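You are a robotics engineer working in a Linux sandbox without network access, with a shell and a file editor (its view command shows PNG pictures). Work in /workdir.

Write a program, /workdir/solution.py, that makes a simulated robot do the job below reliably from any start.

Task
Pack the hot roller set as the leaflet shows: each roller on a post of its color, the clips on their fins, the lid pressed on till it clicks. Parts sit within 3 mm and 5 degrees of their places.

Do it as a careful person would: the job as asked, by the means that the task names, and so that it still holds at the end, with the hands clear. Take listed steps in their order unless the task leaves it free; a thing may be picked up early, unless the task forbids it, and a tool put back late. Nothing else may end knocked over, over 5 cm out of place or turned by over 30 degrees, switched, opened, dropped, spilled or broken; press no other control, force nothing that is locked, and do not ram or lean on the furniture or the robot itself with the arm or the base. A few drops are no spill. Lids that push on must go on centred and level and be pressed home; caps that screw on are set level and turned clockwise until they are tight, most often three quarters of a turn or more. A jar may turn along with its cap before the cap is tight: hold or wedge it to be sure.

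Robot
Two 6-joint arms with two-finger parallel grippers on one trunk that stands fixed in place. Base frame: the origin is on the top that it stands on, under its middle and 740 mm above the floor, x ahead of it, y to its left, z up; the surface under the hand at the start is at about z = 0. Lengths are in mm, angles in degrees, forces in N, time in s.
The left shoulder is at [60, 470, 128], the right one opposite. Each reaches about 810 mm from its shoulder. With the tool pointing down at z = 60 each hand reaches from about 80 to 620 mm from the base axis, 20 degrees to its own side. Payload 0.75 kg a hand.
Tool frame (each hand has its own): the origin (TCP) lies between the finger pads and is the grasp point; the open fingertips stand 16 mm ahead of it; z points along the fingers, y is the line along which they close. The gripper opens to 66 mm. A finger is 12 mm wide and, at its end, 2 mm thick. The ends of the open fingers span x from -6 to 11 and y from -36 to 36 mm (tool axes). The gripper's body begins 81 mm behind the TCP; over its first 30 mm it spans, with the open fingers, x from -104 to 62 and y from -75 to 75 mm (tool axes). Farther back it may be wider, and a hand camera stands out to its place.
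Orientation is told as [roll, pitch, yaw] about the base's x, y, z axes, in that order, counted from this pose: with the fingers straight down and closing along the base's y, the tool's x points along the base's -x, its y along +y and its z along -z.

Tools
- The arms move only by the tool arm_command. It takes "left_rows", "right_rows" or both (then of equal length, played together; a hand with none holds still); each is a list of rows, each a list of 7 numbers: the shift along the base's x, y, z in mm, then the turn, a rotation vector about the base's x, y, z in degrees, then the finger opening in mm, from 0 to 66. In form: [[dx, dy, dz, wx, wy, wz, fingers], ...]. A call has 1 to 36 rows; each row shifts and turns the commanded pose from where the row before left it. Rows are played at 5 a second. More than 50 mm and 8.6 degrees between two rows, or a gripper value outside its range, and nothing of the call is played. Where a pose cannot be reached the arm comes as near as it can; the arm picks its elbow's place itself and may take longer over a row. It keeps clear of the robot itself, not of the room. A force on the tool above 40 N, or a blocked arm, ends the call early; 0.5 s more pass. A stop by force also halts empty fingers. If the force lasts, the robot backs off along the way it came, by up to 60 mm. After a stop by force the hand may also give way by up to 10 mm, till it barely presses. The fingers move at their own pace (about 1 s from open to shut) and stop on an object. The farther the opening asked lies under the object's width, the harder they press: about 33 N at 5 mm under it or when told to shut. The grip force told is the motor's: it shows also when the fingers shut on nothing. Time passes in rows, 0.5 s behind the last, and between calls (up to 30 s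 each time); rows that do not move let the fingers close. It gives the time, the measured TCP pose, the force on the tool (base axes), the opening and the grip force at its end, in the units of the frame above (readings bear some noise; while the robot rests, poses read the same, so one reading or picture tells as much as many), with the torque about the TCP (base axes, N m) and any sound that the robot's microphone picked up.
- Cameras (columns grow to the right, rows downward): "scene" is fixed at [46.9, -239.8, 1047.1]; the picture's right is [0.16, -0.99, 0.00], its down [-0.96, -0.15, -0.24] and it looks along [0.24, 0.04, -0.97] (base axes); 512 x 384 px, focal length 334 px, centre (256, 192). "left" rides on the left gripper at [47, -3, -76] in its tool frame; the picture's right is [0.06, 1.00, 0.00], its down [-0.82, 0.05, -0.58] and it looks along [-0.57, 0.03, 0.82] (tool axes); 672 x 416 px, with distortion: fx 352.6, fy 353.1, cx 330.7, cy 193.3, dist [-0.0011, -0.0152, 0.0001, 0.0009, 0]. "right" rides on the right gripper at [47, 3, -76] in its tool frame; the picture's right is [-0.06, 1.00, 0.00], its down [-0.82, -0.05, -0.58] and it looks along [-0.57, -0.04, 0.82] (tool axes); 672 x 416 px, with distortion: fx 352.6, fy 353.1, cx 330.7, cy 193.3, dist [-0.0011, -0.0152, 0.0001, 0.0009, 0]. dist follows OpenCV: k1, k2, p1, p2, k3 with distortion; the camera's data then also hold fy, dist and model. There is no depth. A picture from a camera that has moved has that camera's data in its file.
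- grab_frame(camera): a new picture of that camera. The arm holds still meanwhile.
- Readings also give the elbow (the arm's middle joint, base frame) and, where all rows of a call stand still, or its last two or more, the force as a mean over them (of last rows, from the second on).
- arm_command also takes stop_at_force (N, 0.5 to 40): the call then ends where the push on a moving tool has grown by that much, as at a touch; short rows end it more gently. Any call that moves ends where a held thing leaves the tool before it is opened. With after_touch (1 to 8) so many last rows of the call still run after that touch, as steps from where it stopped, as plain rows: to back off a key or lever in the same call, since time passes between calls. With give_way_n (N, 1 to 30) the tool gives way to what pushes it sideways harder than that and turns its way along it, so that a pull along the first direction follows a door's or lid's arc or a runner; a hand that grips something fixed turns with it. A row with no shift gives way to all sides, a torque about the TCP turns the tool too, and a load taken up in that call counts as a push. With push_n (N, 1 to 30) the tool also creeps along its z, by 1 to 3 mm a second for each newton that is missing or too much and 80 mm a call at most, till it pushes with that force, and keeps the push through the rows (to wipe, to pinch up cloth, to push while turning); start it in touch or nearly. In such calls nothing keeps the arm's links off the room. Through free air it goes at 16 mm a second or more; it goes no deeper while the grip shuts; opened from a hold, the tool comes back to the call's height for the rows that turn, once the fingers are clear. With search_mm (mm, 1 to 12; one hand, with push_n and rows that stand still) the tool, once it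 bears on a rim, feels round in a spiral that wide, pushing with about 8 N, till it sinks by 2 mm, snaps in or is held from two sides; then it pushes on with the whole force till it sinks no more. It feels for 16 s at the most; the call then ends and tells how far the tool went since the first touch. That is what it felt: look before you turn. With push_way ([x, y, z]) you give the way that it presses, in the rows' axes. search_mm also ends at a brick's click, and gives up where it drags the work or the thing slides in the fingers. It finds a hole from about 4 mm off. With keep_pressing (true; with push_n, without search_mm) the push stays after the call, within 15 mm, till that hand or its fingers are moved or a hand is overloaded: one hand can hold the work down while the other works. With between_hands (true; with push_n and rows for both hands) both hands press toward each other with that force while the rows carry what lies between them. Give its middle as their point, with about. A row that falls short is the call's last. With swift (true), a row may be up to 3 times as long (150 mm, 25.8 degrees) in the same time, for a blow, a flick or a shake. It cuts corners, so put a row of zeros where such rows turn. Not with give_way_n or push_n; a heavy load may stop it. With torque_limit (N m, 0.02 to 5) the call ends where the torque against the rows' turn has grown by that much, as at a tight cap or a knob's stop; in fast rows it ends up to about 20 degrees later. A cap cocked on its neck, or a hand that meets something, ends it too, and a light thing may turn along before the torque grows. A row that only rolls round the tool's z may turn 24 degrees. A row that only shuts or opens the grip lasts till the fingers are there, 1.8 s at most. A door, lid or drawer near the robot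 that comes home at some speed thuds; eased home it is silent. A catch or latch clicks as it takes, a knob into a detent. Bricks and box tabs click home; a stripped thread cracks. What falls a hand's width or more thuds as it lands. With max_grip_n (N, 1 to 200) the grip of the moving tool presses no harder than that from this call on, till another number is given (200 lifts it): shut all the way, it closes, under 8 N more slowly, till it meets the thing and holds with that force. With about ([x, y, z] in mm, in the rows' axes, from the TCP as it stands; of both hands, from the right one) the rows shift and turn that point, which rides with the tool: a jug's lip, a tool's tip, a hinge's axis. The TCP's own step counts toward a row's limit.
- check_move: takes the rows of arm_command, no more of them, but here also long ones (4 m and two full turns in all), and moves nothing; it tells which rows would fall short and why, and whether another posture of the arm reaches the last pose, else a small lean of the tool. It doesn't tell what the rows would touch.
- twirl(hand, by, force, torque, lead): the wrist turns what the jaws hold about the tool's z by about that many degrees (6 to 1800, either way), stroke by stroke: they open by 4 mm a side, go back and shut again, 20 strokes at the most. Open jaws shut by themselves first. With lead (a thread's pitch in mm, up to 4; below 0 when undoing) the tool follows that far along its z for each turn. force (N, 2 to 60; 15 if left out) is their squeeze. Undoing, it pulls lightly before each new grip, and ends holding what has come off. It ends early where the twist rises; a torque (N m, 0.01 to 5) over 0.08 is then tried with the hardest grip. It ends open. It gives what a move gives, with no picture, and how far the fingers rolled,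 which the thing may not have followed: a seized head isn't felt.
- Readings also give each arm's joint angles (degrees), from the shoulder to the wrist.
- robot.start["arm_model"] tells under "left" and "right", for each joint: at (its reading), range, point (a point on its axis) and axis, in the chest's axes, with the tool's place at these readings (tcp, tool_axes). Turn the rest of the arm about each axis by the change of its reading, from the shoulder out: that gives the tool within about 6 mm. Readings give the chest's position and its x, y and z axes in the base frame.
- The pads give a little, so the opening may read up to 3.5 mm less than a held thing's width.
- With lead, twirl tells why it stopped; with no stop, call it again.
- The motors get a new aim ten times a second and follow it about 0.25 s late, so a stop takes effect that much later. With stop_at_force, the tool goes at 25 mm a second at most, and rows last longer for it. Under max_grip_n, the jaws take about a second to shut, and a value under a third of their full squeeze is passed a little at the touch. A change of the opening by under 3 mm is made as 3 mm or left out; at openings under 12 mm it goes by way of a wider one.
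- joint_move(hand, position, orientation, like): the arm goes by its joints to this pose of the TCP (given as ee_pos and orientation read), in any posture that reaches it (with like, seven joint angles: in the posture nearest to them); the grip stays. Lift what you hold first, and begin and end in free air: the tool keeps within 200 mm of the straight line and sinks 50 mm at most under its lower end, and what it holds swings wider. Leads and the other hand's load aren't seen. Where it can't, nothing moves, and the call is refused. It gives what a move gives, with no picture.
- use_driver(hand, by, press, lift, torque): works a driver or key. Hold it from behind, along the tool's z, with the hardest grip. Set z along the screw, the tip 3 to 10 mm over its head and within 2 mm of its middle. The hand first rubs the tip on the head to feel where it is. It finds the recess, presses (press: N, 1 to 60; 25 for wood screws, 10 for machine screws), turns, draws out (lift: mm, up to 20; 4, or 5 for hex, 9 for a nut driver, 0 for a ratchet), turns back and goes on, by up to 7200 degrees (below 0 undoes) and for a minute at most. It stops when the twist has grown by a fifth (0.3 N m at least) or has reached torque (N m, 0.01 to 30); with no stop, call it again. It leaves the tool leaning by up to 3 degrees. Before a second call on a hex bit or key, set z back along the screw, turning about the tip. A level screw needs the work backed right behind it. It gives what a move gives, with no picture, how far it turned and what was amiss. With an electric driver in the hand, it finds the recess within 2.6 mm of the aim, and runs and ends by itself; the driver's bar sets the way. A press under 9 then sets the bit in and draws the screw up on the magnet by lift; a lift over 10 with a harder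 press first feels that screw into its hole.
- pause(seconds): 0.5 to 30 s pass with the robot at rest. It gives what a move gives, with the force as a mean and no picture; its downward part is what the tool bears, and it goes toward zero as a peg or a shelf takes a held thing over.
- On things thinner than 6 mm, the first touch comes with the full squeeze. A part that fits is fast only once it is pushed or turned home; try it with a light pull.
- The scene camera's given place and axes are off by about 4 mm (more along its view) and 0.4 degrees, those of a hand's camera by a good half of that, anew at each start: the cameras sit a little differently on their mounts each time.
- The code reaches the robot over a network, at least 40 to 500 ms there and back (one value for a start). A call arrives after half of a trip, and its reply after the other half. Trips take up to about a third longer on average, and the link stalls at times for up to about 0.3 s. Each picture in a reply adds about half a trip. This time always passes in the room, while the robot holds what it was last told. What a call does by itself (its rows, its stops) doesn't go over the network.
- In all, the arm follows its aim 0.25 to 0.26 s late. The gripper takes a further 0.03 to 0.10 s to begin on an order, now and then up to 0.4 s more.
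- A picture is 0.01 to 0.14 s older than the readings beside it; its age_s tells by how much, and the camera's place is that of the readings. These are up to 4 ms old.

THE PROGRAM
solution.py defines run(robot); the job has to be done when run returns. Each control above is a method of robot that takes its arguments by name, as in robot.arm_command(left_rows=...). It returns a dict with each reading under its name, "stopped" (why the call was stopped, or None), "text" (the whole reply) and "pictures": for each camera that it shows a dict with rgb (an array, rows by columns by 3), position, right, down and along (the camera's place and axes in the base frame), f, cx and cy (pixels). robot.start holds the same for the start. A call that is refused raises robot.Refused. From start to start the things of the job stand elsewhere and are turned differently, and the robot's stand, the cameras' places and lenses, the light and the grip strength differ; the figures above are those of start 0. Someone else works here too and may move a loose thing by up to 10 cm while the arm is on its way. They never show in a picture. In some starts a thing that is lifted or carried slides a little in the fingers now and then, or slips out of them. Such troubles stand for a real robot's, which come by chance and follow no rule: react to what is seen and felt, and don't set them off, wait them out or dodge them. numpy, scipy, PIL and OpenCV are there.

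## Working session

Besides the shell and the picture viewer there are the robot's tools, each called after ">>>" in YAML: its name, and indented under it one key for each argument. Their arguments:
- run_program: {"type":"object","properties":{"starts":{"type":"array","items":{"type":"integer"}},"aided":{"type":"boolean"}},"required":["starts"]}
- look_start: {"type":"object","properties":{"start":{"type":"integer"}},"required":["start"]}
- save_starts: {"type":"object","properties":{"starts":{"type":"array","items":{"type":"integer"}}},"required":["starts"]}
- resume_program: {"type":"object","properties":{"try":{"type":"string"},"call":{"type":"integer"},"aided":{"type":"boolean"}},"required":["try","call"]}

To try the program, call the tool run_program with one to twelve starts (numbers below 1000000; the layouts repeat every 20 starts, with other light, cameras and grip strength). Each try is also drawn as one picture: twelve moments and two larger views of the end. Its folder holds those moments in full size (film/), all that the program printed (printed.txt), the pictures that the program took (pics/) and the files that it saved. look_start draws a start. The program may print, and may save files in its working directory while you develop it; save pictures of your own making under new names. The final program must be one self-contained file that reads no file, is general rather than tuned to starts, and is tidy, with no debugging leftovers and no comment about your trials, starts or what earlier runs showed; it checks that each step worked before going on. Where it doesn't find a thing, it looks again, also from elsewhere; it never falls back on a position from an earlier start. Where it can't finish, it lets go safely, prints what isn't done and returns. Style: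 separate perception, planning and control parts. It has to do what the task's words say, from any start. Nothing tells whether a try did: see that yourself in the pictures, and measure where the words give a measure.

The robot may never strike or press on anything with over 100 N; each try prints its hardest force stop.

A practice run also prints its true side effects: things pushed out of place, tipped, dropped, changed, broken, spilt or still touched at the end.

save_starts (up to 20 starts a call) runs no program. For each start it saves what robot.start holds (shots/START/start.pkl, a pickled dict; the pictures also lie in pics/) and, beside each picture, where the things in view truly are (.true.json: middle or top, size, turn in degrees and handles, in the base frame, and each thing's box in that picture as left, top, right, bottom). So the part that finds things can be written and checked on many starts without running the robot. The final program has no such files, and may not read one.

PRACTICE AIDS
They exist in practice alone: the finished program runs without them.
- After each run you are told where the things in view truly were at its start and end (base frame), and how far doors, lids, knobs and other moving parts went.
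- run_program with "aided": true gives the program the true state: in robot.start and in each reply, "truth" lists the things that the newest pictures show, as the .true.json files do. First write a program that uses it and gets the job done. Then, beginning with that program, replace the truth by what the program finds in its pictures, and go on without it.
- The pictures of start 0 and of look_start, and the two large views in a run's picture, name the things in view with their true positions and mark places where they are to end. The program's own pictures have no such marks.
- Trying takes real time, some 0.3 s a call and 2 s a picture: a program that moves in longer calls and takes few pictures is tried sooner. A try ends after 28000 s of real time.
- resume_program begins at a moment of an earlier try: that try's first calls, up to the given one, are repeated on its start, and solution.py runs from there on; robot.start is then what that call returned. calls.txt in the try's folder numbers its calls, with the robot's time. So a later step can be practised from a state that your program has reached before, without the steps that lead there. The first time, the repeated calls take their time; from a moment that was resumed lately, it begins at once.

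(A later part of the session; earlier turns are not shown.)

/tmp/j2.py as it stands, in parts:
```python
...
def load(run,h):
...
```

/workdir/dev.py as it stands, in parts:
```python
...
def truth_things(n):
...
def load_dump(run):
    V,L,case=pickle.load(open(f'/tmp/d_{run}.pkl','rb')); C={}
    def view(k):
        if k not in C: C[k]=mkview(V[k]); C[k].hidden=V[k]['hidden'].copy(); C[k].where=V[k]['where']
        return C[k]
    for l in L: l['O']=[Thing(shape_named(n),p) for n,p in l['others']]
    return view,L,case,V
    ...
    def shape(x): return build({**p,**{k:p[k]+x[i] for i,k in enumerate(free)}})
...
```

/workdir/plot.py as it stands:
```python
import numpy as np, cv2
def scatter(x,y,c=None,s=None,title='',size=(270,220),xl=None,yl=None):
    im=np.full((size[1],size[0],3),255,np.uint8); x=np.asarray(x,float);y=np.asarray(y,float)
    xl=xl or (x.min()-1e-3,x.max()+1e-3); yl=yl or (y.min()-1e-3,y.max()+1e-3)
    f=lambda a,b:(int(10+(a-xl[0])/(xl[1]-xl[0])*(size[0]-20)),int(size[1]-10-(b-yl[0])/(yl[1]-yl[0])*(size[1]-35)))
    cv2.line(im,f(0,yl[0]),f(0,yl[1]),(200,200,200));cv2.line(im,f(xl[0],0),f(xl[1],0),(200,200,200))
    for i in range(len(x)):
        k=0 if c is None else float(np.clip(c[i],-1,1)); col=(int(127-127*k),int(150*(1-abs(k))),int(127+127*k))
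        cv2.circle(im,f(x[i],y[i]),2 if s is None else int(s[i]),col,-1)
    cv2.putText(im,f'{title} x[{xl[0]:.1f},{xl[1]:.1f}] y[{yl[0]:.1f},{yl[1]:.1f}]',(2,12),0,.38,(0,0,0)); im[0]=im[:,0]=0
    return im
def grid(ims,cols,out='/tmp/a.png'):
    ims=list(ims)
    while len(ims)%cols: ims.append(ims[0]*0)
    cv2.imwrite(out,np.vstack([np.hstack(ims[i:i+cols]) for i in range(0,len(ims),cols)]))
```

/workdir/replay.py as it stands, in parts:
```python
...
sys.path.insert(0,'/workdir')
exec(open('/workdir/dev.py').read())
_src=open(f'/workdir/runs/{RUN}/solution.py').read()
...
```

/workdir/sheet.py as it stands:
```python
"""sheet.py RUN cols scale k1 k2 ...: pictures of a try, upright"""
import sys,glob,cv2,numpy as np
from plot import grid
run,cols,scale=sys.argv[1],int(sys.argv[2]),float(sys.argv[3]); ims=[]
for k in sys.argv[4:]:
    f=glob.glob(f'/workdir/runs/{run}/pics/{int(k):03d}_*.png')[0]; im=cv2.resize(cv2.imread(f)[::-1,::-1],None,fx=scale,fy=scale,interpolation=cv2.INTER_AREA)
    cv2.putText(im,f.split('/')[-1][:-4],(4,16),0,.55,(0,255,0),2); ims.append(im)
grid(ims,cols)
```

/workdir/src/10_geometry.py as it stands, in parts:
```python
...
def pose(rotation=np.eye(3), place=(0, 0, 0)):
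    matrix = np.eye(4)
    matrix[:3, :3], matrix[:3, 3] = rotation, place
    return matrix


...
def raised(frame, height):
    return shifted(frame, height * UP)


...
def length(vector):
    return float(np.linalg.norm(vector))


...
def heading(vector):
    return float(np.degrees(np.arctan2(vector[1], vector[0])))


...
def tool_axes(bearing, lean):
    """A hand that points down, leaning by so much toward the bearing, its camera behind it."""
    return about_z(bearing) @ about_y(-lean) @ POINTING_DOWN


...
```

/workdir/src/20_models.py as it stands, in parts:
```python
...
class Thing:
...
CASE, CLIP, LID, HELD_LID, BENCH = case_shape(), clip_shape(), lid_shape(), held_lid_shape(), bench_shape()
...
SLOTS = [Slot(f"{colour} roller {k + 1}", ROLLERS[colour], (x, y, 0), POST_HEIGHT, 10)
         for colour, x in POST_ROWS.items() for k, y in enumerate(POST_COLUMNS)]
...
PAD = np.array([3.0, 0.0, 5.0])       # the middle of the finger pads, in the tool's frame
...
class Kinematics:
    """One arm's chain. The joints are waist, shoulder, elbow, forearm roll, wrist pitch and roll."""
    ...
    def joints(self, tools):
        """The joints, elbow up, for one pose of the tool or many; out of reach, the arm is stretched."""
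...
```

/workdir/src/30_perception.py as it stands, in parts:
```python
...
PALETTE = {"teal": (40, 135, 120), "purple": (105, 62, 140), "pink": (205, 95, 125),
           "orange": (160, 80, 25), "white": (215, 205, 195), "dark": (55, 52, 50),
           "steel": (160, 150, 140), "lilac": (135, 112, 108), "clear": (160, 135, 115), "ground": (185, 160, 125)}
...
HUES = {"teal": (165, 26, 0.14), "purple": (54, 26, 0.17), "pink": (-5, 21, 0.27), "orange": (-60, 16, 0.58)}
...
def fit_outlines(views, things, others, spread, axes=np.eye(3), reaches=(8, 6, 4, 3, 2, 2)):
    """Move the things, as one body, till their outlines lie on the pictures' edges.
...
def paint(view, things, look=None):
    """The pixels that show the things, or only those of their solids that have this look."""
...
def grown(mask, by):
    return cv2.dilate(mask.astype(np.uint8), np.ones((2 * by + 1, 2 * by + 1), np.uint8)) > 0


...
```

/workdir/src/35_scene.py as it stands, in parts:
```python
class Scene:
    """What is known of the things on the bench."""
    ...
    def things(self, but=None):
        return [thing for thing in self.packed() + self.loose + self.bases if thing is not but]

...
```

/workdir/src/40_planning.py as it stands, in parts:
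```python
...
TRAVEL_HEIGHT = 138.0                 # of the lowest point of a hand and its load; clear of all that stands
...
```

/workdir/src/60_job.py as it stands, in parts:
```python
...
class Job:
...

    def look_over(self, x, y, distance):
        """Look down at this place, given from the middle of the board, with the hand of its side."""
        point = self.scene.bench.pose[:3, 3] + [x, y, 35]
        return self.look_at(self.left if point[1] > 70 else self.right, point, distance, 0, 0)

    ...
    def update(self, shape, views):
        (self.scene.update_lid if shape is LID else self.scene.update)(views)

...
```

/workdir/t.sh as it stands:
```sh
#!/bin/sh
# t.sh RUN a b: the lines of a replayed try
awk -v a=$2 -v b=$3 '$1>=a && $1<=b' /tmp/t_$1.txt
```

```bash
cd /workdir && cat > /tmp/a2.py <<'EOF'
exec(open('/workdir/dev.py').read())
rows=[]; ims=[]
for s in [121,122,123,124,125,126,127,128,131]:
    run=f'012_start{s}'; view,L,case,V=load_dump(run)
    SN,cal=pickle.load(open(f'/tmp/s_{run}.pkl','rb')); T=truth_things(s); off=SN[0]['case'][:3,3]*[1,1,0]-[358,{121:-30,122:70,123:-30,124:70,125:20,126:-30,127:-30,128:120,131:70}[s],0]
    ks=sorted(k for k in V if 'look_over' in V[k]['where'] or 'inspect' in V[k]['where'] or 'pick' in V[k]['where'])
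    ks=[k for k in ks if k<48]
    for k in ks:
        v=view(k); C=Thing(CASE,SN[0]['case']); sc=Scene([np.array([60,470,128.]),np.array([60,-470,128.])],C.pose); sc.bench=Thing(BENCH,SN[0]['bench'])
        sc.update([v])
        logs=np.log(v.rgb/np.array(PALETTE['white'],np.float32)+.03); red,blue=logs[...,0]-logs[...,1],logs[...,2]-(logs[...,0]+logs[...,1])/2
        for t in sc.loose:
            u=min([u for u in T if u.shape is t.shape],key=lambda u:length(u.middle+off-t.middle)); d=length(u.middle+off-t.middle)
            p=paint(v,[t],t.shape.colour); whole=paint(v,[t]); c=v.colours[t.shape.colour]; m=p&c&~v.hidden
            px=int(round(v.matrix[0,0]/length(t.middle-v.place)*4))
            ring=grown(whole,2*px)&~grown(whole,px)&~v.hidden&~grown(paint(v,sc.things(but=t),t.shape.colour),3)
            f=fit_outlines([v],[t],sc.things(but=t),(.3,.3,10,5,5,1.5))
            r,b=np.median(red[m]),np.median(blue[m])
            rows.append((t.shape.colour,d,s,k,np.degrees(np.arctan2(b,r)),np.hypot(r,b),c[ring].mean() if ring.any() else 0,f.share,f.edges,m.sum()/max((p&~v.hidden).sum(),1),t.tilt,t.middle))
pickle.dump(rows,open('/tmp/rows.pkl','wb'))
for col in HUES:
    for name,sel in(('true',lambda d:d<15),('false',lambda d:d>=15)):
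        R=np.array([r[4:10] for r in rows if r[0]==col and sel(r[1])],float)
        if len(R): print(col,name,len(R),' | '.join(n+' '+str(np.percentile(R[:,i],[0,5,50,95,100]).round(2)) for i,n in enumerate(['hue','str','ring','share','edges','fill'])).replace('  ',' ').replace('  ',' '))
for r in rows:
    if r[1]>=15 and (r[0]!='orange' or r[6]<.15): print(r[0],round(r[1]),r[2],r[3],np.round(r[4:11],2),r[11].round())
EOF
time python3 /tmp/a2.py
```

```text
teal true 109 hue [155.28 155.53 161.62 169.44 175.19] | str [0.25 0.27 0.43 0.89 0.97] | ring [0. 0. 0. 0. 0.] | share [0.53 0.77 0.88 0.98 1. ] | edges [ 34. 44.2 92. 199.4 241. ] | fill [0.71 0.77 0.86 0.96 0.99]
teal false 2 hue [157.77 157.84 158.47 159.1 159.17] | str [0.38 0.41 0.61 0.82 0.84] | ring [0. 0. 0.04 0.08 0.09] | share [0.35 0.37 0.58 0.78 0.81] | edges [ 22. 28.6 88. 147.4 154. ] | fill [0.86 0.87 0.91 0.96 0.96]
purple true 73 hue [36.64 42.7 47.5 54.48 61.57] | str [0.25 0.26 0.35 0.45 0.51] | ring [0. 0. 0. 0. 0.11] | share [0.72 0.76 0.88 0.98 1. ] | edges [ 26. 41.2 76. 137.2 156. ] | fill [0.65 0.7 0.77 0.93 0.97]
purple false 20 hue [46.9 52.16 57.05 60.33 60.77] | str [0.2 0.25 0.28 0.3 0.3 ] | ring [0. 0. 0.19 0.24 0.24] | share [0.14 0.17 0.34 0.57 0.7 ] | edges [12. 12.95 21.5 28.05 29. ] | fill [0.81 0.81 0.94 0.96 0.98]
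pink true 75 hue [-21.1 -16.61 -12.97 -6.42 -5.59] | str [0.37 0.39 0.52 0.61 0.63] | ring [0. 0. 0. 0. 0.02] | share [0.45 0.86 0.94 1. 1. ] | edges [ 14. 39.8 67. 122.9 144. ] | fill [0.59 0.71 0.79 0.94 0.98]
pink false 1 hue [-3.45 -3.45 -3.45 -3.45 -3.45] | str [0.32 0.32 0.32 0.32 0.32] | ring [0. 0. 0. 0. 0.] | share [0.26 0.26 0.26 0.26 0.26] | edges [10. 10. 10. 10. 10.] | fill [0.81 0.81 0.81 0.81 0.81]
orange true 49 hue [-61.49 -60.99 -59.36 -57.45 -56.73] | str [0.74 0.79 0.9 1. 1.01] | ring [0. 0. 0. 0. 0.08] | share [0.57 0.87 0.99 1. 1. ] | edges [ 12. 23. 46. 91.8 121. ] | fill [0.7 0.72 0.83 0.94 0.98]
orange false 30 hue [-68.43 -68.14 -67.52 -59.62 -58.04] | str [0.62 0.64 0.66 0.84 1.02] | ring [0. 0. 0.25 0.7 0.97] | share [0.11 0.22 0.46 0.99 1. ] | edges [ 4. 8.45 14. 40.15 52. ] | fill [0.74 0.77 0.99 1. 1. ]
purple 682 121 30 [52.68  0.26  0.02  0.46 16.    0.94 90.  ] [426. 455.  14.]
orange 205 121 36 [-66.44   0.67   0.     0.86  12.     0.99   0.  ] [ 547. -493.   19.]
purple 662 121 39 [60.16  0.3   0.22  0.36 26.    0.96 90.  ] [489. 438.  14.]
purple 665 121 39 [60.77  0.29  0.24  0.14 13.    0.95 90.  ] [422. 437.  14.]
purple 647 122 30 [53.42  0.27  0.04  0.47 16.    0.85 90.  ] [489. 540.  14.]
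orange 355 122 36 [-67.17   0.66   0.04   0.46  12.     0.99   0.  ] [ 530. -367.   19.]
orange 127 122 36 [-58.04   0.82   0.     1.    46.     0.79   0.  ] [ 246. -225.   28.]
purple 630 122 39 [55.02  0.26  0.22  0.29 24.    0.96 90.  ] [417. 529.  14.]
orange 318 122 44 [-66.96   0.67   0.     0.65  22.     0.99   0.  ] [ 523. -323.   28.]
orange 308 123 36 [-67.66   0.66   0.03   0.76  13.     0.98   0.  ] [ 536. -508.   19.]
purple 669 123 39 [56.96  0.28  0.18  0.38 29.    0.94 90.  ] [484. 432.  14.]
purple 668 123 39 [56.66  0.27  0.21  0.26 23.    0.93 90.  ] [417. 432.  14.]
orange 265 123 46 [-67.82   0.64   0.08   0.83  25.     0.98   0.  ] [ 541. -453.   19.]
purple 731 124 30 [52.43  0.27  0.    0.51 20.    0.95 90.  ] [506. 537.  14.]
purple 745 124 30 [53.23  0.25  0.    0.33 12.    0.81 90.  ] [429. 549.  14.]
purple 723 124 39 [60.15  0.29  0.23  0.28 23.    0.96 90.  ] [429. 526.  14.]
purple 722 125 39 [60.31  0.3   0.    0.7  16.    0.98 90.  ] [485. 476.  14.]
purple 725 125 39 [59.92  0.29  0.21  0.26 22.    0.95 90.  ] [423. 482.  14.]
purple 598 126 30 [46.9   0.2   0.    0.57 21.    0.81 90.  ] [422. 451.  14.]
purple 579 126 39 [57.57  0.28  0.19  0.35 28.    0.95 90.  ] [485. 431.  14.]
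purple 579 126 39 [57.09  0.27  0.22  0.17 16.    0.94 90.  ] [419. 431.  14.]
teal 42 126 42 [157.77   0.84   0.09   0.35  22.     0.86  90.  ] [ 422. -360.   27.]
pink 16 127 34 [ -3.45   0.32   0.     0.26  10.     0.81 180.  ] [ 251. -314.   42.]
orange 359 127 36 [-67.45   0.7    0.01   0.77  10.     1.     0.  ] [ 531. -512.   19.]
purple 715 127 39 [60.15  0.3   0.18  0.32 26.    0.95 90.  ] [484. 428.  14.]
purple 716 127 39 [60.25  0.29  0.23  0.25 23.    0.94 90.  ] [417. 428.  14.]
purple 701 128 30 [55.45  0.27  0.    0.49 18.    0.89 90.  ] [499. 591.  14.]
orange 178 128 36 [-58.54   0.86   0.     0.98  52.     0.8    0.  ] [ 247. -212.   28.]
purple 703 128 39 [57.32  0.28  0.05  0.38 15.    0.9   0.  ] [414. 593.  32.]
orange 174 128 43 [-60.95   1.02   0.     1.    29.     0.99   0.  ] [ 243. -209.   28.]
orange 304 131 34 [-67.06   0.67   0.01   0.4   14.     0.94   0.  ] [ 548. -298.   19.]
purple 599 131 39 [57.02  0.28  0.24  0.27 22.    0.96 90.  ] [422. 529.  14.]
teal 39 131 44 [159.17   0.38   0.     0.81 154.     0.96   0.  ] [ 337. -167.   42.]
real	1m45.322s
user	1m37.306s
sys	0m2.095s
```

```bash
cd /workdir && ./t.sh 012_start122 88 120 | cut -c1-175; echo; ./t.sh 012_start121 50 72 | cut -c1-175
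```

```text
88 r nspect/travel/go 8 tcp [381 -192 108] err [2.1 3.1 -1.3] 0.4 F [0 0 2] w 65.9 
89 fit inspect/refine teal roller 327 0.83 rot [0.3 -0.4 -2.6] d [-0.6 -0.2 0.2] at [417. -158.6 41.9]
89 >>> PLAN right teal roller [417. -158.6 41.9] tilt 0 slot teal roller 2 cost 5.3 pad [0. 0. 54.] across [-0.7 0.7 0.] lean 35 35
90 r pick/pick/go 4 tcp [413 -160 108] err [-3.3 -0.8 -5.6] 1.0 F [1 0 2] w 49.0 
91 fit pick/pick/confirm teal roller 188 0.95 rot [0.3 -0. 0.] d [-0.6 -1. 0.8] at [416.4 -159.7 42.6]
92 r pick/pick/go 1 tcp [415 -160 104] err [-1.3 -0.3 -2.4] 0.7 F [1 1 1] w 49.0 
93 r pick/pick/feel 8 tcp [417 -160 75] err [1.3 0.1 -2.9] 0.4 F [1 1 1] w 49.0 
94 r pick/pick/feel 3 tcp [417 -162 70] err [1. -1.6 -0.1] 0.2 F [2 1 1] w 49.0 
95 r pick/pick/feel 2 tcp [415 -162 68] err [-0.8 -1.6 -1.5] 0.5 F [-3 -2 -1] w 49.0 
96 r pick/pick/feel 2 tcp [416 -160 70] err [-0.3 0.4 0.2] 0.2 F [-1 -2 0] w 49.0 
97 r pick/pick/grip 2 tcp [416 -159 71] F [-1 -1 0] w 32.0 
98 r insert/travel/go 10 tcp [269 -75 209] err [0.5 0.1 0.6] 0.5 F [2 4 0] w 32.0 foot [268.6 -75.7 148.7] t0.3 
99 fit insert/measure_load teal roller 236 0.9 rot [0.1 0.1 0.] d [0.4 -0.6 1.2] at [269.2 -76.4 182.]
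99 fit insert/measure_load teal roller 235 0.9 rot [0.1 0. 0.1] d [0.8 0. 0.] at [269.1 -76.5 182.]
99 fit insert/locate_case/fit_case case 278 0.93 rot [0. 0. -0.1] d [1.2 0.7 -0.3] at [353.6 69. 52.6]
99 >>> teal roller 2: the teal roller cannot be put in as it sits in the hand
100 r free_hand/go 1 tcp [269 -75 209] err [-0.5 -0.1 -0.3] 0.1 F [1 4 0] w 32.0 foot [268.4 -76.5 149.5] t0.3 
101 r t_down/travel/go 6 tcp [109 -85 208] err [0.1 -0.7 0.6] 0.3 F [1 3 0] w 32.0 foot [109.1 -86.7 148.6] t0.2 
102 fit free_hand/set_down/measure_load teal roller 206 0.72 rot [0.2 -0. -0.1] d [0.4 1.3 -0.5] at [109. -86.1 179.4]
102 fit free_hand/set_down/measure_load teal roller 221 0.77 rot [-0.4 0.2 -0.3] d [0.1 -0.2 -0.3] at [109.3 -85. 179.2]
103 r t_down/travel/go 9 tcp [158 101 134] err [0.5 1. -1.1] 0.1 F [0 1 1] w 32.0 foot [158.7 101.1 73.9] t0.0 
104 r hand/set_down/go 4 tcp [157 100 91] err [-0.3 -0.1 1.7] 0.2 F [1 2 1] w 32.0 foot [157.9 100. 31.7] t0.1 
105 fit free_hand/set_down/measure_load teal roller 224 0.78 rot [0.2 0. -0.1] d [-0. 0.4 -0.1] at [158.1 100.2 63.4]
105 fit free_hand/set_down/measure_load teal roller 223 0.78 rot [0.7 -0.2 -0.2] d [-0.5 -1.7 1.3] at [158.3 101. 63.2]
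106 r nd/set_down/feel 6 tcp [157 99 71] err [-0.2 -1.2 -0.6] 0.5 F [0 0 1] w 32.0 foot [157.9 98.4 11.4] t0.5 
107 r nd/set_down/feel 10 tcp [158 103 59] err [1. 2.7 11.4] 1.0 F [0 1 0] w 32.0 foot [159.6 103.7 -0.6] t0.9 STOP
108 r own/release/grip 2 tcp [159 102 59] F [-1 0 0] w 54.4 
109 r _down/release/go 5 tcp [157 102 104] err [-1.3 0.1 -4.5] 0.4 F [0 -1 -3] w 54.4 
110 r t/park/travel/go 20 tcp [302 -469 261] err [2.2 0.8 0.7] 0.5 F [3 0 1] w 54.4 
111 l ook_at/travel/go 13 tcp [145 154 169] err [0.6 0. -1.8] 0.3 F [0 0 1] w 65.9 
112 fit inspect/refine teal roller 137 0.85 rot [-0. -0.1 -2.2] d [-0.1 -0.3 0.2] at [158.7 102.9 32.4]
113 l nspect/travel/go 4 tcp [157 114 117] err [0.9 -0.5 -0.4] 0.2 F [1 -1 2] w 65.9 
114 fit inspect/refine teal roller 135 0.35 rot [-0. -0.1 -1.1] d [-0. 0.1 0.1] at [158.7 103. 32.6]
114 >>> PLAN left teal roller [158.7 103. 32.6] tilt 0 slot teal roller 2 cost 0.9 pad [0. 0. 54.] across [1. 0.3 0.] lean 5 5
115 l pick/pick/go 3 tcp [160 100 102] err [0.7 -0.4 -0.2] 0.2 F [0 1 1] w 55.1 
116 fit pick/pick/confirm teal roller 10 0.04 rot [-0. 0. -0.] d [2.5 -0. 0.2] at [161.2 102.9 32.7]
116 >>> teal roller 2: the teal roller is no longer where it was
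117 l ook_at/travel/go 5 tcp [147 159 173] err [0.9 2.8 2.1] 0.4 F [0 -3 1] w 65.9 
118 >>> teal roller 2: the teal roller is no longer where it was
119 l t/park/travel/go 13 tcp [300 467 259] err [0.4 -3. -1.1] 0.7 F [1 0 -2] w 65.9 
120 r ook_at/travel/go 8 tcp [272 -296 181] err [-0.1 -1.7 1.] 0.5 F [0 0 1] w 65.9 

50 r pick/pick/grip 2 tcp [468 -158 69] F [1 0 2] w 31.6 
51 r insert/travel/go 10 tcp [298 -138 209] err [-0.2 1.9 3.] 0.7 F [2 2 1] w 31.6 foot [297.2 -137.7 151.] t0.5 
52 fit insert/measure_load teal roller 206 0.74 rot [0.8 0.9 -0.7] d [-0.5 -1. 0.6] at [296.7 -138.8 184.]
52 fit insert/measure_load teal roller 234 0.84 rot [0.3 1.3 -1.] d [-0.6 -1.2 0.8] at [296.9 -138.4 184.2]
52 fit insert/locate_case/fit_case case 295 0.9 rot [-0. 0. -0.1] d [0.1 -0.1 0.3] at [364.3 -23.1 53.2]
53 r insert/travel/go 8 tcp [409 47 201] err [-0.1 -2.4 -3.1] 0.4 F [-4 -6 -2] w 31.6 foot [408.7 44.7 142.9] t0.4 
54 r insert/seat/go 2 tcp [409 50 191] err [-0.7 0.3 2.7] 0.2 F [4 7 1] w 31.6 foot [408.4 47.7 132.7] t0.1 
55 r insert/seat/feel 5 tcp [410 50 180] err [0.3 0.7 1.5] 0.0 F [3 6 1] w 31.6 foot [409.3 48.2 122.1] t0.1 
56 fit insert/seat/measure_load teal roller 234 0.82 rot [0.3 0.1 -0.1] d [0. 0.3 -0.1] at [409.5 48.5 154.3]
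56 fit insert/seat/measure_load teal roller 250 0.86 rot [1. -0.3 -0.2] d [0.3 0.8 -0.1] at [409.8 49. 154.3]
56 fit seat/confirm_case/fit_case case 0 0.0 rot [0. 0. 0.] d [0. 0. 0.] at [364.3 -23.1 53.2]
57 r insert/seat/feel 4 tcp [410 50 168] err [0.5 0.3 -1.4] 0.3 F [5 6 1] w 31.6 foot [409.7 48. 110.1] t0.2 
58 r insert/seat/feel 3 tcp [407 49 161] err [-2. -0.2 -1.7] 0.2 F [2 3 0] w 31.6 foot [406.9 47.1 102.9] t0.3 
59 r insert/seat/feel 2 tcp [408 49 161] err [-1.2 -0.4 1.5] 0.1 F [0 -1 0] w 31.6 foot [407.8 47. 103.1] t0.1 
60 r insert/seat/feel 22 tcp [409 50 158] err [-0.4 0.7 74.2] 0.3 F [-3 -4 -1] w 31.6 foot [408.4 48.3 99.8] t0.2 STOP
60 >>> teal roller 1 caught 48.2
61 r insert/seat/go 2 tcp [408 49 166] err [-0.4 -0.8 -3.1] 0.7 F [-4 -5 -3] w 31.6 foot [407.6 46.9 108.6] t0.6 
62 r insert/seat/go 4 tcp [412 48 179] err [2.2 -1.5 -9.] 1.2 F [4 7 1] w 31.6 foot [410.7 44.9 121.] t1.3 
63 r insert/seat/feel 2 tcp [411 49 179] err [1.2 -0.8 0.6] 0.1 F [5 7 1] w 31.6 foot [410.3 46.6 121.2] t0.1 
64 fit insert/seat/measure_load teal roller 192 0.66 rot [-0.5 -0.4 0.3] d [0.2 0.1 1.4] at [410.8 46.9 154.9]
64 fit insert/seat/measure_load teal roller 250 0.91 rot [0.4 -0.9 0.6] d [0.5 0.6 0.] at [410.3 46. 153.7]
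64 fit seat/confirm_case/fit_case case 0 0.0 rot [0. 0. 0.] d [0. 0. 0.] at [364.3 -23.1 53.2]
65 r insert/seat/feel 4 tcp [409 49 168] err [0.3 0.2 -1.2] 0.2 F [4 5 1] w 31.6 foot [409.1 47.7 110.4] t0.2 
66 r insert/seat/feel 3 tcp [409 48 163] err [0.3 -0.3 1.1] 0.1 F [3 6 1] w 31.6 foot [409.2 47.2 105.7] t0.1 
67 r insert/seat/feel 22 tcp [408 47 127] err [-1.5 -1.1 43.2] 0.2 F [-1 -1 -3] w 31.0 foot [407.6 46.3 68.8] t0.1 STOP
68 r insert/seat/feel 16 tcp [408 47 111] err [-1. -1.4 40.8] 1.3 F [-1 -2 -2] w 31.0 foot [407.1 45. 53.7] t1.3 STOP
69 r ert/release/grip 2 tcp [408 46 117] F [-2 -4 -1] w 45.0 
70 r nsert/release/go 5 tcp [408 46 158] err [-0.4 -0.1 -9.1] 0.9 F [0 0 -3] w 45.0 
71 r ook_at/travel/go 5 tcp [365 -13 208] err [-1.8 1.7 3.2] 0.4 F [2 2 0] w 66.0 
72 fit check/locate_case/fit_case case 475 0.91 rot [0. -0. 0.2] d [-0.5 -0.6 -0.4] at [363.8 -23.7 52.5]
72 fit insert/check/sits_right teal roller 147 0.9 rot [0.4 -0.2 -0.] d [0.2 0.2 -0.] at [408.4 47.2 83.3]
72 fit insert/check/sits_right teal roller 147 0.89 rot [0.5 -0.3 -0.] d [-0. -0.1 -3.6] at [408.1 47. 83.7]
72 fit insert/check/sits_right teal roller 89 0.54 rot [-0.1 -0. -0.] d [-0.4 -0.5 -6.4] at [407.7 46.5 85.9]
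```

```bash
cd /workdir && python3 sheet.py 012_start122 3 0.66 105 112 114 116 118 121; grep -n "PLAN" /tmp/t_012_start122.txt /tmp/t_012_start131.txt /tmp/t_012_start128.txt /tmp/t_012_start124.txt | cut -d: -f3- | sed 's/>>> PLAN //; s/pad \[0. 0. /z/; s/across.*lean/lean/' | cut -c1-120 | awk 'NR<=16 || NR>26'
```

```text
44 right teal roller [367.5 -215.3 43.] tilt 0 slot None cost 7.0 z54.] lean 0 0
64 left teal roller [158.6 -99.5 30.4] tilt 0 slot teal roller 1 cost 2.8 z54.] lean 20 20
89 right teal roller [417. -158.6 41.9] tilt 0 slot teal roller 2 cost 5.3 z54.] lean 35 35
114 left teal roller [158.7 103. 32.6] tilt 0 slot teal roller 2 cost 0.9 z54.] lean 5 5
123 right teal roller [312.1 -260.5 41.1] tilt 0 slot teal roller 2 cost 6.2 z54.] lean 35 35
150 left teal roller [126. 180.7 33.1] tilt 0 slot teal roller 3 cost 1.4 z54.] lean 10 10
174 right purple roller [441.6 -273.2 43.8] tilt 1 slot None cost 7.0 z54.] lean 0 1
194 left purple roller [159.3 0.8 31.6] tilt 0 slot purple roller 1 cost 1.0 z54.] lean 0 0
219 right purple roller [402.8 -102.2 42.3] tilt 0 slot purple roller 2 cost 3.4 z54.] lean 35 35
243 right purple roller [470.6 -160.2 43.1] tilt 0 slot purple roller 3 cost 2.4 z54.] lean 25 25
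266 right pink roller [496.3 -241.6 43.5] tilt 0 slot pink roller 1 cost 5.9 z54.] lean 35 35
289 right pink roller [307.7 -209.5 41.3] tilt 0 slot pink roller 2 cost 3.6 z54.] lean 30 30
312 right pink roller [367.9 -273.9 41.9] tilt 0 slot pink roller 3 cost 2.6 z54.] lean 20 20
336 right clip [130.1 -125.6 17.7] tilt 0 slot clip 1 cost 3.0 z31.] lean 15 15
370 right clip [246.8 -224.6 27.9] tilt 1 slot clip 2 cost 5.8 z31.] lean 20 20
395 right clip [576.8 -504.6 18.8] tilt 0 slot clip 3 cost 3.0 z31.] lean 10 10
461 right clip [580.3 -517.4 18.] tilt 0 slot clip 3 cost 3.1 z31.] lean 10 10
44 right teal roller [299.1 -158.3 41.3] tilt 0 slot None cost 7.0 z54.] lean 0 0
52 right teal roller [370.8 -171.4 43.5] tilt 0 slot None cost 7.0 z54.] lean 0 0
72 left teal roller [162.7 -24.9 32.6] tilt 0 slot teal roller 1 cost 0.6 z54.] lean 5 5
96 right teal roller [486.9 -109.1 43.1] tilt 0 slot teal roller 2 cost 6.5 z54.] lean 35 35
119 left teal roller [163.6 100. 33.6] tilt 0 slot teal roller 2 cost 0.9 z54.] lean 5 5
143 right teal roller [411.2 -246.1 42.8] tilt 0 slot teal roller 3 cost 2.8 z54.] lean 30 30
168 left purple roller [371.5 -69.4 40.] tilt 0 slot purple roller 1 cost 4.3 z54.] lean 30 30
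194 right purple roller [446.2 -188. 43.2] tilt 0 slot purple roller 2 cost 3.6 z54.] lean 35 35
218 right purple roller [227.5 -269.5 41.2] tilt 0 slot purple roller 3 cost 2.5 z54.] lean 25 25
242 left pink roller [315.4 -73.7 39.9] tilt 0 slot pink roller 1 cost 2.8 z54.] lean 25 25
267 right pink roller [464.4 -240. 42.3] tilt 0 slot pink roller 2 cost 3.5 z54.] lean 30 30
290 right pink roller [319.1 -266.2 41.1] tilt 1 slot pink roller 3 cost 2.7 z54.] lean 20 20
314 right clip [597.3 -384.4 18.8] tilt 0 slot None cost 12.1 z25.] lean 10 10
320 right clip [236.5 -122.9 28.1] tilt 1 slot clip 1 cost 3.6 z31.] lean 15 15
344 right clip [198.5 -158.7 27.6] tilt 1 slot clip 2 cost 5.8 z31.] lean 20 21
369 right clip [249.8 -224.7 29.4] tilt 1 slot clip 3 cost 2.6 z31.] lean 10 10
441 right clip [367.6 -142. 29.] tilt 0 slot clip 3 cost 2.6 z31.] lean 10 10
472 left lid [376.2 356.7 61.5] tilt 0 slot lid cost 0.9 z99.] lean 10 10
43 left teal roller [363.5 -66.4 40.4] tilt 0 slot teal roller 1 cost 2.2 z54.] lean 30 30
67 left teal roller [489.1 8. 39.8] tilt 0 slot teal roller 2 cost 5.3 z54.] lean 30 30
91 right teal roller [363.5 -213.7 43.7] tilt 1 slot None cost 7.0 z54.] lean 0 1
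111 left teal roller [159. -97.4 30.8] tilt 0 slot teal roller 3 cost 2.6 z54.] lean 20 20
135 left purple roller [305. -118.6 39.6] tilt 0 slot purple roller 1 cost 3.4 z54.] lean 35 35
159 right purple roller [358.9 -124. 43.] tilt 0 slot None cost 7.0 z54.] lean 0 0
179 left purple roller [159.9 -95.9 31.] tilt 0 slot purple roller 2 cost 2.8 z54.] lean 20 20
203 right purple roller [459.5 -109.2 43.6] tilt 0 slot purple roller 3 cost 5.8 z54.] lean 35 35
227 right pink roller [429.3 -205.5 43.1] tilt 0 slot None cost 7.0 z54.] lean 0 0
247 left pink roller [158.3 -97.6 30.7] tilt 0 slot pink roller 1 cost 2.3 z54.] lean 20 20
272 right pink roller [475.5 -166.3 43.] tilt 0 slot None cost 7.1 z54.] lean 5 5
292 left pink roller [159.5 -96.7 30.4] tilt 0 slot pink roller 2 cost 2.6 z54.] lean 20 20
316 right pink roller [483.9 -112.9 44.2] tilt 0 slot pink roller 3 cost 3.8 z54.] lean 35 35
342 left clip [232.7 -34.6 27.4] tilt 1 slot clip 1 cost 2.1 z31.] lean 5 5
365 left clip [108.5 -35.2 18.5] tilt 1 slot clip 2 cost 3.2 z31.] lean 10 9
373 left clip [83.2 -98. 16.3] tilt 1 slot clip 2 cost 6.4 z31.] lean 25 24
406 right clip [247.1 -211.6 31.1] tilt 4 slot clip 3 cost 6.3 z31.] lean 30 31
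435 left lid [321.3 414.5 62.1] tilt 0 slot lid cost 0.6 z99.] lean 0 0
44 right teal roller [303.5 -167.3 42.2] tilt 0 slot None cost 7.0 z54.] lean 0 0
64 left teal roller [166.5 -75.3 31.4] tilt 0 slot teal roller 1 cost 1.0 z54.] lean 15 15
88 right teal roller [509.1 -252.6 41.9] tilt 0 slot teal roller 2 cost 6.6 z54.] lean 35 35
111 right teal roller [391.5 -217.1 41.7] tilt 0 slot teal roller 3 cost 2.8 z54.] lean 30 30
136 right purple roller [281.1 -281.1 42.9] tilt 0 slot None cost 7.0 z54.] lean 0 0
156 left purple roller [165.8 -1.8 32.7] tilt 0 slot purple roller 1 cost 1.0 z54.] lean 0 0
180 right purple roller [487.6 -196.5 42.4] tilt 0 slot purple roller 2 cost 3.5 z54.] lean 35 35
203 right purple roller [336.8 -281.7 41.2] tilt 0 slot purple roller 3 cost 2.5 z54.] lean 25 25
228 left pink roller [345.9 -85.4 40.5] tilt 0 slot pink roller 1 cost 3.4 z54.] lean 30 30
253 right pink roller [461.8 -106.5 41.5] tilt 0 slot pink roller 2 cost 3.4 z54.] lean 30 30
276 right pink roller [420. -165.5 40.5] tilt 0 slot pink roller 3 cost 2.7 z54.] lean 20 20
301 right clip [72.7 -96.1 19.7] tilt 0 slot clip 1 cost 3.1 z31.] lean 20 20
324 right clip [282.5 -92.1 28.1] tilt 0 slot clip 2 cost 5.7 z31.] lean 20 20
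348 right clip [304.4 -234.8 26.9] tilt 1 slot clip 3 cost 2.6 z31.] lean 10 11
356 right clip [377.5 -266.8 28.2] tilt 1 slot clip 3 cost 2.5 z31.] lean 10 10
386 left lid [332.4 306.8 60.6] tilt 0 slot lid cost 1.0 z99.] lean 10 10Traceback (most recent call last):
  File "/workdir/sheet.py", line 6, in <module>
    f=glob.glob(f'/workdir/runs/{run}/pics/{int(k):03d}_*.png')[0]; im=cv2.resize(cv2.imread(f)[::-1,::-1],None,fx=scale,fy=scale,interpolation=cv2.INTER_AREA)
      ~~~~~~~~~~~~~~~~~~~~~~~~~~~~~~~~~~~~~~~~~~~~~~~~~~~~~~~~~^^^
IndexError: list index out of range
```

View /tmp/a.png

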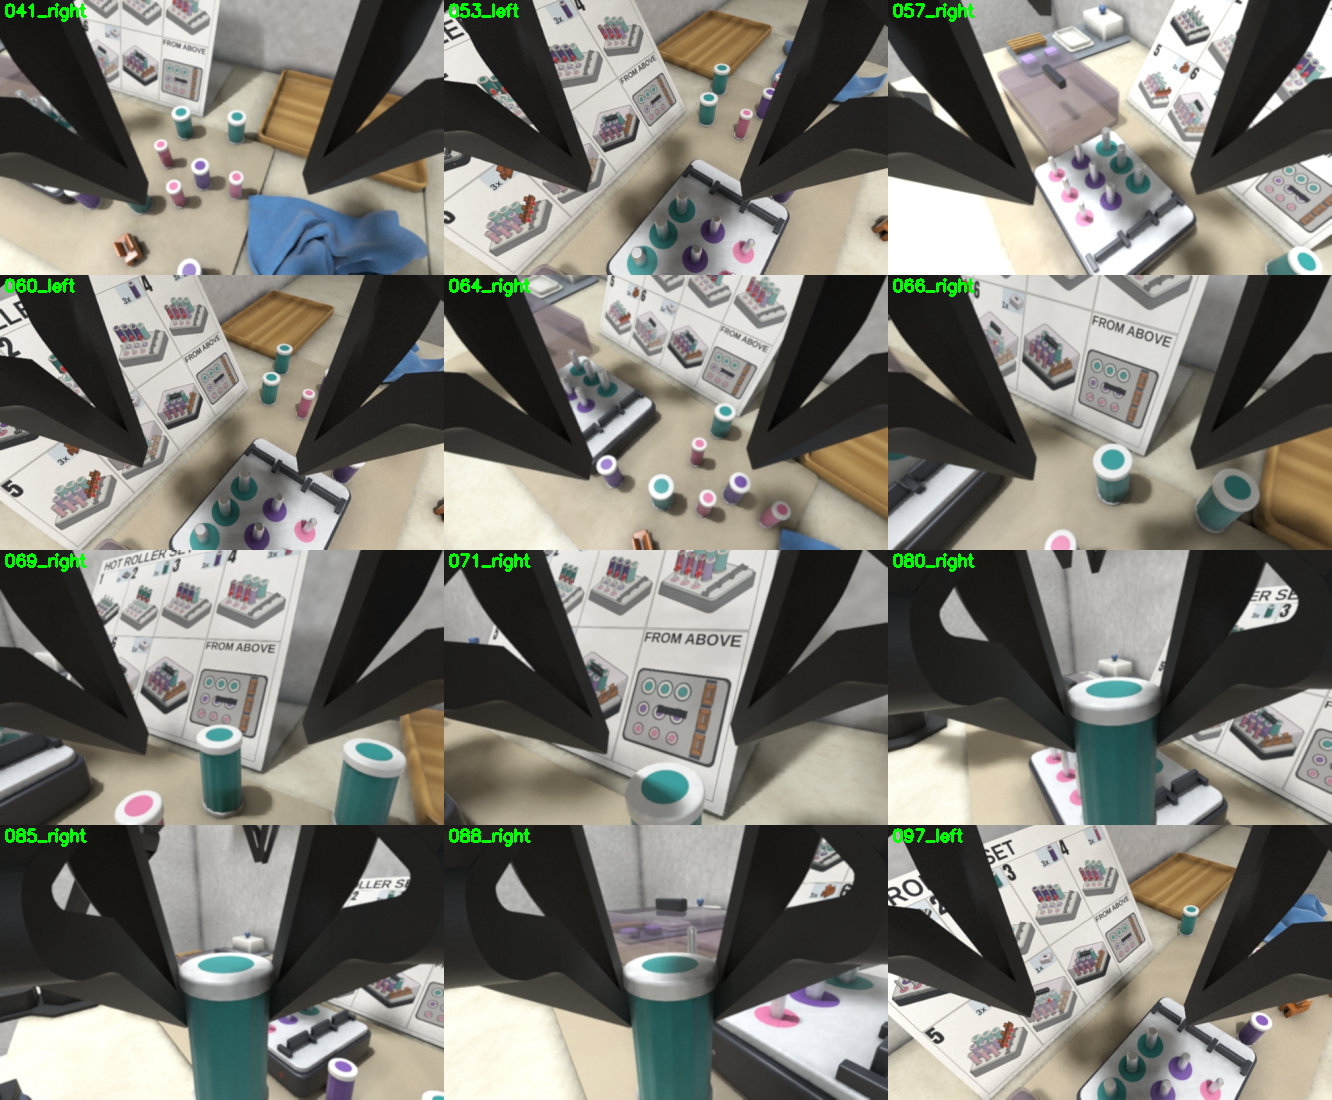

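```bash
cd /workdir && ls runs/012_start122/pics | grep png | sed -n 38,48p | tr '\n' ' '; cat > /tmp/a3.py <<'EOF'
exec(open('/workdir/dev.py').read())
st,log=pickle.load(open('/workdir/runs/012_start122/log.pkl','rb'))
K={h:Kinematics(st['arm_model'][h],st['chest position']) for h in('left','right')}
print(K['right'].shoulder,K['right'].upper_arm,K['right'].forearm,K['right'].hand, st['arm_model']['right']['range'])
for y0 in(-30,20,70,120):
  for h in K:
    out=[]
    for slot in SLOTS:
        p=np.array([358,y0,51.4])+slot.place; b=heading(p-K[h].shoulder); best=None
        for lean in range(0,46,5):
            T=pose(tool_axes(b,lean)); T[:3,3]=p+[0,0,53.5 if slot.shape is not CLIP else 31]-T[:3,:3]@PAD
            A=raised(T,TRAVEL_HEIGHT-51.4)
            q=K[h].joints(A)
            if q[2]>40: best=lean;break
        out.append(best)
    print(y0,h,out)
EOF
python3 /tmp/a3.py; python3 - <<'EOF'
import json,glob
for n in range(20):
    seen={}
    for f in sorted(glob.glob(f'/workdir/shots/{n}/pics/*.true.json')):
        for t in json.load(open(f))['things']: seen[t['name']]=t
    t=seen.get('hot roller leaflet'); c=seen.get('hot roller case')
    if t: print(n,t['centre'],t.get('size'),t.get('yaw'),c and c['centre'],end=' | ')
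EOF
```

```text
131_right.png 139_left.png 142_left.png 144_left.png 146_left.png 150_right.png 152_right.png 154_right.png 162_right.png 167_right.png 175_right.png [  60.1 -470.1  128.1] 305.86809248432564 300.03534791754123 199.7152723253783 [[-175.0, 175.0], [-104.0, 70.0], [0.0, 0.0], [2.0, 178.0], [-175.0, 175.0], [-105.0, 126.0], [-175.0, 175.0]]
-30 left [15, 25, 35, 10, 15, 25, 0, 10, 20, 35, 45, 30]
-30 right [30, 25, 15, 25, 15, 5, 20, 10, 0, 0, 0, 0]
20 left [5, 15, 25, 0, 5, 15, 0, 0, 10, 25, 30, 20]
20 right [45, 35, 25, 35, 25, 20, 30, 20, 10, 5, 10, 0]
70 left [0, 5, 15, 0, 0, 5, 0, 0, 0, 15, 20, 10]
70 right [None, 45, 35, None, 40, 30, 45, 35, 25, 15, 20, 10]
120 left [0, 0, 5, 0, 0, 0, 0, 0, 0, 5, 10, 0]
120 right [None, None, 45, None, None, 40, None, 45, 35, 25, 30, 20]
0 [636.0, -59.0, 133.0] [420.0, 193.0, 265.0] -89.0 [358.0, -30.0, 52.0] | 1 [643.0, -20.0, 133.0] [420.0, 193.0, 265.0] -91.0 [358.0, -30.0, 52.0] | 2 [641.0, 22.0, 133.0] [420.0, 193.0, 265.0] -90.0 [358.0, 70.0, 52.0] | 3 [645.0, -31.0, 133.0] [420.0, 193.0, 265.0] -89.0 [358.0, -30.0, 52.0] | 4 [640.0, 50.0, 133.0] [420.0, 193.0, 265.0] -90.0 [358.0, 70.0, 52.0] | 8 [638.0, 65.0, 133.0] [420.0, 193.0, 265.0] -88.0 [358.0, 120.0, 52.0] | 17 [645.0, 138.0, 133.0] [420.0, 193.0, 265.0] -88.0 [358.0, 70.0, 52.0] | 19 [634.0, -2.0, 133.0] [420.0, 193.0, 265.0] -90.0 [358.0, 20.0, 52.0] | 
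```

```bash
cd /workdir && ./t.sh 012_start126 52 90 | cut -c1-165 | grep -v "fit insert/seat/measure_load" | sed 's/insert.//'; echo; ./t.sh 012_start127 364 384 | cut -c1-165| sed 's/insert.//'
```

```text
52 fit measure_load teal roller 216 0.83 rot [-0.1 -0.3 0.1] d [-0.2 -1. 1.1] at [285.7 -148.5 180.2]
52 fit measure_load teal roller 215 0.83 rot [1.2 -1. 0.1] d [-0. -0.6 1.1] at [285.7 -148.5 180.3]
52 fit locate_case/fit_case case 293 0.91 rot [0. 0.1 -0.1] d [0.3 -0.2 -0.2] at [356.4 -30.3 52.7]
53 r travel/go 8 tcp [404 39 201] err [2.4 -1.8 -2.3] 0.6 F [-4 -6 -3] w 30.7 foot [403.9 37.7 143.7] t0.4 
54 r seat/go 2 tcp [402 43 191] err [-0.2 1.9 3.6] 0.7 F [4 5 1] w 30.7 foot [401.9 42.4 133.6] t0.7 
55 r seat/feel 5 tcp [401 41 180] err [-0.7 -0.2 2.6] 0.4 F [3 5 1] w 30.7 foot [401.2 39.9 122.7] t0.2 
56 fit seat/confirm_case/fit_case case 0 0.0 rot [0. 0. 0.] d [0. 0. 0.] at [356.4 -30.3 52.7]
57 r seat/feel 5 tcp [402 41 166] err [0.1 0. -2.8] 0.4 F [-1 -1 0] w 30.7 foot [401.4 39.9 108.4] t0.4 
58 r seat/feel 3 tcp [402 41 162] err [-0. -0. 0.1] 0.3 F [3 3 0] w 30.7 foot [401.7 39.8 104.3] t0.1 
59 r seat/feel 22 tcp [401 39 113] err [-1.4 -1.8 30.3] 0.4 F [-1 -1 -2] w 30.7 foot [400.1 37.8 55.5] t0.4 STOP
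60 r seat/feel 13 tcp [401 39 113] err [-1.2 -1.9 43.7] 1.2 F [-2 -2 -2] w 30.7 foot [399.7 37. 56.1] t1.3 STOP
60 >>> teal roller 1 caught 4.9
61 r seat/go 5 tcp [401 37 165] err [-0.1 -1.5 -3.6] 1.6 F [0 -1 -3] w 30.7 foot [398.6 34.3 107.6] t2.8 
62 r seat/go 4 tcp [403 41 183] err [1.3 0. -4.2] 0.4 F [5 6 1] w 30.7 foot [403.1 39.7 125.8] t0.3 
63 r seat/feel 3 tcp [402 42 178] err [-0.2 0.9 0.5] 0.4 F [4 7 2] w 30.7 foot [401.6 41. 120.6] t0.2 
64 fit seat/confirm_case/fit_case case 0 0.0 rot [0. 0. 0.] d [0. 0. 0.] at [356.4 -30.3 52.7]
65 r seat/feel 4 tcp [404 39 165] err [1.7 -1.8 -3.3] 0.3 F [-2 -4 -2] w 30.7 foot [403.1 37.8 107.9] t0.4 
66 r seat/feel 3 tcp [403 41 161] err [1.1 -0.2 -0.8] 0.3 F [4 6 1] w 30.7 foot [402.6 39.7 103.3] t0.2 
67 r seat/feel 2 tcp [403 41 161] err [0.6 -0.1 2.2] 0.3 F [3 4 0] w 30.7 foot [402.4 39.8 103.4] t0.2 
68 r seat/feel 22 tcp [401 40 128] err [-0.7 -0.7 45.7] 0.7 F [-2 -2 -3] w 30.7 foot [400.7 38.8 70.8] t0.5 STOP
69 r seat/feel 17 tcp [401 40 112] err [-1. -1. 42.5] 1.1 F [-1 -2 -3] w 30.7 foot [400.1 38. 54.9] t1.1 STOP
69 >>> teal roller 1 caught 3.7
70 r seat/go 5 tcp [399 38 171] err [-1.6 -1.7 2.9] 1.4 F [-2 -4 -2] w 30.7 foot [397.6 35.4 114.1] t2.2 
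71 r seat/go 4 tcp [402 43 187] err [-0.4 2.1 0.1] 0.6 F [4 4 1] w 30.7 foot [401.1 41.9 130.1] t0.2 
72 r seat/feel 4 tcp [404 42 166] err [-0. 0.7 -11.4] 0.6 F [4 5 2] w 30.7 foot [403.1 40.4 108.8] t0.6 
73 fit seat/confirm_case/fit_case case 0 0.0 rot [0. 0. 0.] d [0. 0. 0.] at [356.4 -30.3 52.7]
74 r seat/feel 3 tcp [404 42 163] err [-0.9 0.1 -5.9] 0.6 F [-4 -5 -2] w 30.7 foot [402.2 39.7 105.3] t0.7 
75 r seat/feel 1 tcp [405 41 166] err [0.8 -0.2 4.1] 0.7 F [5 6 1] w 30.7 foot [405.1 39.7 108.2] t0.6 
76 r seat/feel 4 tcp [403 42 158] err [-1.9 0.8 -0.8] 0.4 F [2 1 0] w 30.7 foot [401.3 40.9 100.3] t0.5 
77 r seat/feel 21 tcp [403 41 132] err [-1.7 -0.2 49.6] 0.7 F [-4 -4 -4] w 30.7 foot [401.2 39.5 74.8] t0.7 STOP
78 r seat/feel 18 tcp [402 41 124] err [-1.9 -0.3 54.] 1.0 F [-2 -5 1] w 30.7 foot [400.9 39.1 66.4] t0.9 STOP
78 >>> teal roller 1 caught 15.2
79 r seat/go 4 tcp [403 40 162] err [0.4 -1.5 -6.2] 1.0 F [-3 -6 -2] w 30.7 foot [401.1 36.7 105.1] t1.8 
80 r seat/go 4 tcp [402 44 185] err [-0.9 2.8 -2.8] 0.4 F [5 6 1] w 30.7 foot [400.7 42.9 127.2] t0.2 
81 r seat/feel 4 tcp [399 43 179] err [-1.3 1.4 1.6] 0.5 F [5 6 1] w 30.7 foot [398.5 41.7 121.7] t0.4 
82 fit seat/confirm_case/fit_case case 0 0.0 rot [0. 0. 0.] d [0. 0. 0.] at [356.4 -30.3 52.7]
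83 r seat/feel 4 tcp [401 41 169] err [0.9 -0.4 0.5] 0.3 F [3 7 1] w 30.7 foot [400.7 39.8 111.7] t0.2 
84 r seat/feel 4 tcp [400 42 167] err [-0.9 0.6 5.1] 0.3 F [2 2 0] w 30.7 foot [398.8 40.8 109.3] t0.2 
85 r seat/feel 4 tcp [401 43 154] err [0.6 1. -4.1] 0.4 F [1 2 1] w 30.7 foot [399.9 40.7 97.] t0.4 
86 r seat/feel 20 tcp [401 41 113] err [1.1 -0.8 30.6] 0.5 F [-1 -1 -3] w 30.7 foot [400.6 38.7 55.8] t0.4 STOP
87 r seat/feel 13 tcp [402 41 111] err [1.4 -0.7 41.3] 0.6 F [-3 -4 3] w 30.7 foot [400.6 38.8 53.7] t0.6 STOP
88 r ert/release/grip 2 tcp [402 41 111] F [-2 -2 -2] w 44.8 
89 r nsert/release/go 5 tcp [402 40 159] err [-0.4 -0.5 -2.] 0.3 F [-2 -5 -2] w 44.8 
90 r ook_at/travel/go 4 tcp [359 -21 202] err [-0.7 0.7 -2.3] 0.5 F [2 3 0] w 65.9 

364 r travel/go 19 tcp [336 -32 182] err [-1.3 0.7 -0.9] 0.3 F [-4 -5 -3] w 17.6 foot [333.6 -32.6 147.1] t0.3 
365 fit measure_load clip 90 0.84 rot [-0.1 0.1 0.1] d [-0.6 -0.3 1.5] at [332.8 -32.6 167.3]
365 fit measure_load clip 61 0.7 rot [-0. -3.8 0.2] d [0.8 -0.3 -4.6] at [335.7 -32.6 161.4]
365 fit locate_case/fit_case case 504 0.82 rot [-0. 0. 0.1] d [0.4 -0.3 1.1] at [353.2 -33.3 54.]
366 r travel/go 4 tcp [308 -102 181] err [-0.1 1.6 1.5] 0.7 F [4 4 2] w 17.6 foot [304.8 -101.9 147.5] t0.3 
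367 r seat/go 2 tcp [307 -103 161] err [-0.8 -0. -2.7] 0.4 F [1 1 1] w 17.6 foot [304. -103.7 127.3] t0.2 
368 r seat/feel 9 tcp [309 -104 128] err [0.8 -0.2 0.8] 0.2 F [1 0 2] w 17.6 foot [305.6 -103.9 94.3] t0.2 
369 fit seat/measure_load clip 66 0.73 rot [0. 0. -0.2] d [-0.1 0.2 0.8] at [305.5 -103.5 113.7]
369 fit seat/measure_load clip 82 0.89 rot [-0.1 1.1 -0.1] d [-1.1 0.2 3.9] at [304.8 -103.5 116.8]
369 fit seat/confirm_case/fit_case case 503 0.78 rot [0. 0. -0.] d [-0.4 0.2 0.9] at [352.8 -33.1 54.8]
370 r seat/feel 5 tcp [309 -103 114] err [0.5 0.5 -0.3] 0.4 F [0 1 1] w 17.6 foot [305.1 -103.1 85.] t0.3 
371 r seat/feel 3 tcp [308 -105 106] err [-0.2 -2. -1.6] 0.4 F [1 1 1] w 17.6 foot [304.1 -105.4 76.8] t0.4 
372 r seat/feel 2 tcp [310 -104 105] err [1.6 -0.8 0.1] 0.2 F [-2 -3 0] w 17.6 foot [306.2 -104.3 75.4] t0.2 
373 r seat/feel 16 tcp [309 -104 96] err [0.7 -0.5 46.1] 0.3 F [-2 -2 -2] w 17.6 foot [305.3 -103.9 67.] t0.3 STOP
374 r seat/feel 17 tcp [307 -103 88] err [-1.1 -0.1 50.3] 0.2 F [-2 -2 0] w 17.6 foot [303.4 -103.5 58.4] t0.1 STOP
374 >>> clip 3 caught 5.1
375 r seat/go 3 tcp [307 -104 110] err [-0.4 -0.2 -4.5] 0.5 F [0 0 -2] w 17.6 foot [302.8 -103.8 80.9] t0.4 
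376 r seat/go 5 tcp [311 -103 164] err [2.5 0. 3.6] 0.3 F [2 0 2] w 17.6 foot [307.1 -103.5 134.4] t0.2 
377 r seat/feel 10 tcp [307 -104 119] err [-1.9 -0.2 -4.6] 0.6 F [0 -1 0] w 17.6 foot [302.4 -103.7 89.7] t0.4 
378 fit seat/measure_load clip 80 0.86 rot [-0. -0. 0.1] d [0. -0. 0.1] at [302.5 -103.6 108.2]
378 fit seat/measure_load clip 68 0.73 rot [0. 0.2 -0.3] d [-0.5 0.2 0.8] at [303.3 -103.5 104.4]
378 fit seat/confirm_case/fit_case case 485 0.79 rot [0. 0. 0.] d [0. 0.1 -0.3] at [352.8 -33. 54.5]
379 r seat/feel 3 tcp [309 -104 114] err [0.3 -0.8 -0.2] 0.5 F [0 0 0] w 17.6 foot [304.6 -104.3 84.8] t0.5 
380 r seat/feel 4 tcp [309 -104 104] err [0.9 -0.2 -2.8] 0.1 F [1 -1 0] w 17.6 foot [305.4 -103.5 75.2] t0.2 
381 r seat/feel 16 tcp [309 -104 96] err [0. -0.4 46.1] 0.1 F [-3 -1 -1] w 17.6 foot [304.5 -103.8 66.7] t0.1 STOP
382 r seat/feel 17 tcp [307 -103 88] err [-1.3 0.1 50.7] 0.3 F [0 -2 0] w 17.6 foot [303.3 -103.3 58.4] t0.2 STOP
382 >>> clip 3 caught 5.4
383 r seat/go 3 tcp [307 -103 111] err [0.1 0.1 -2.8] 0.6 F [0 0 -2] w 17.6 foot [303.2 -103.5 82.2] t0.7 
384 r seat/go 5 tcp [307 -103 160] err [-1.2 0.8 0.5] 0.2 F [0 1 1] w 17.6 foot [303.5 -102.6 131.] t0.3 
```

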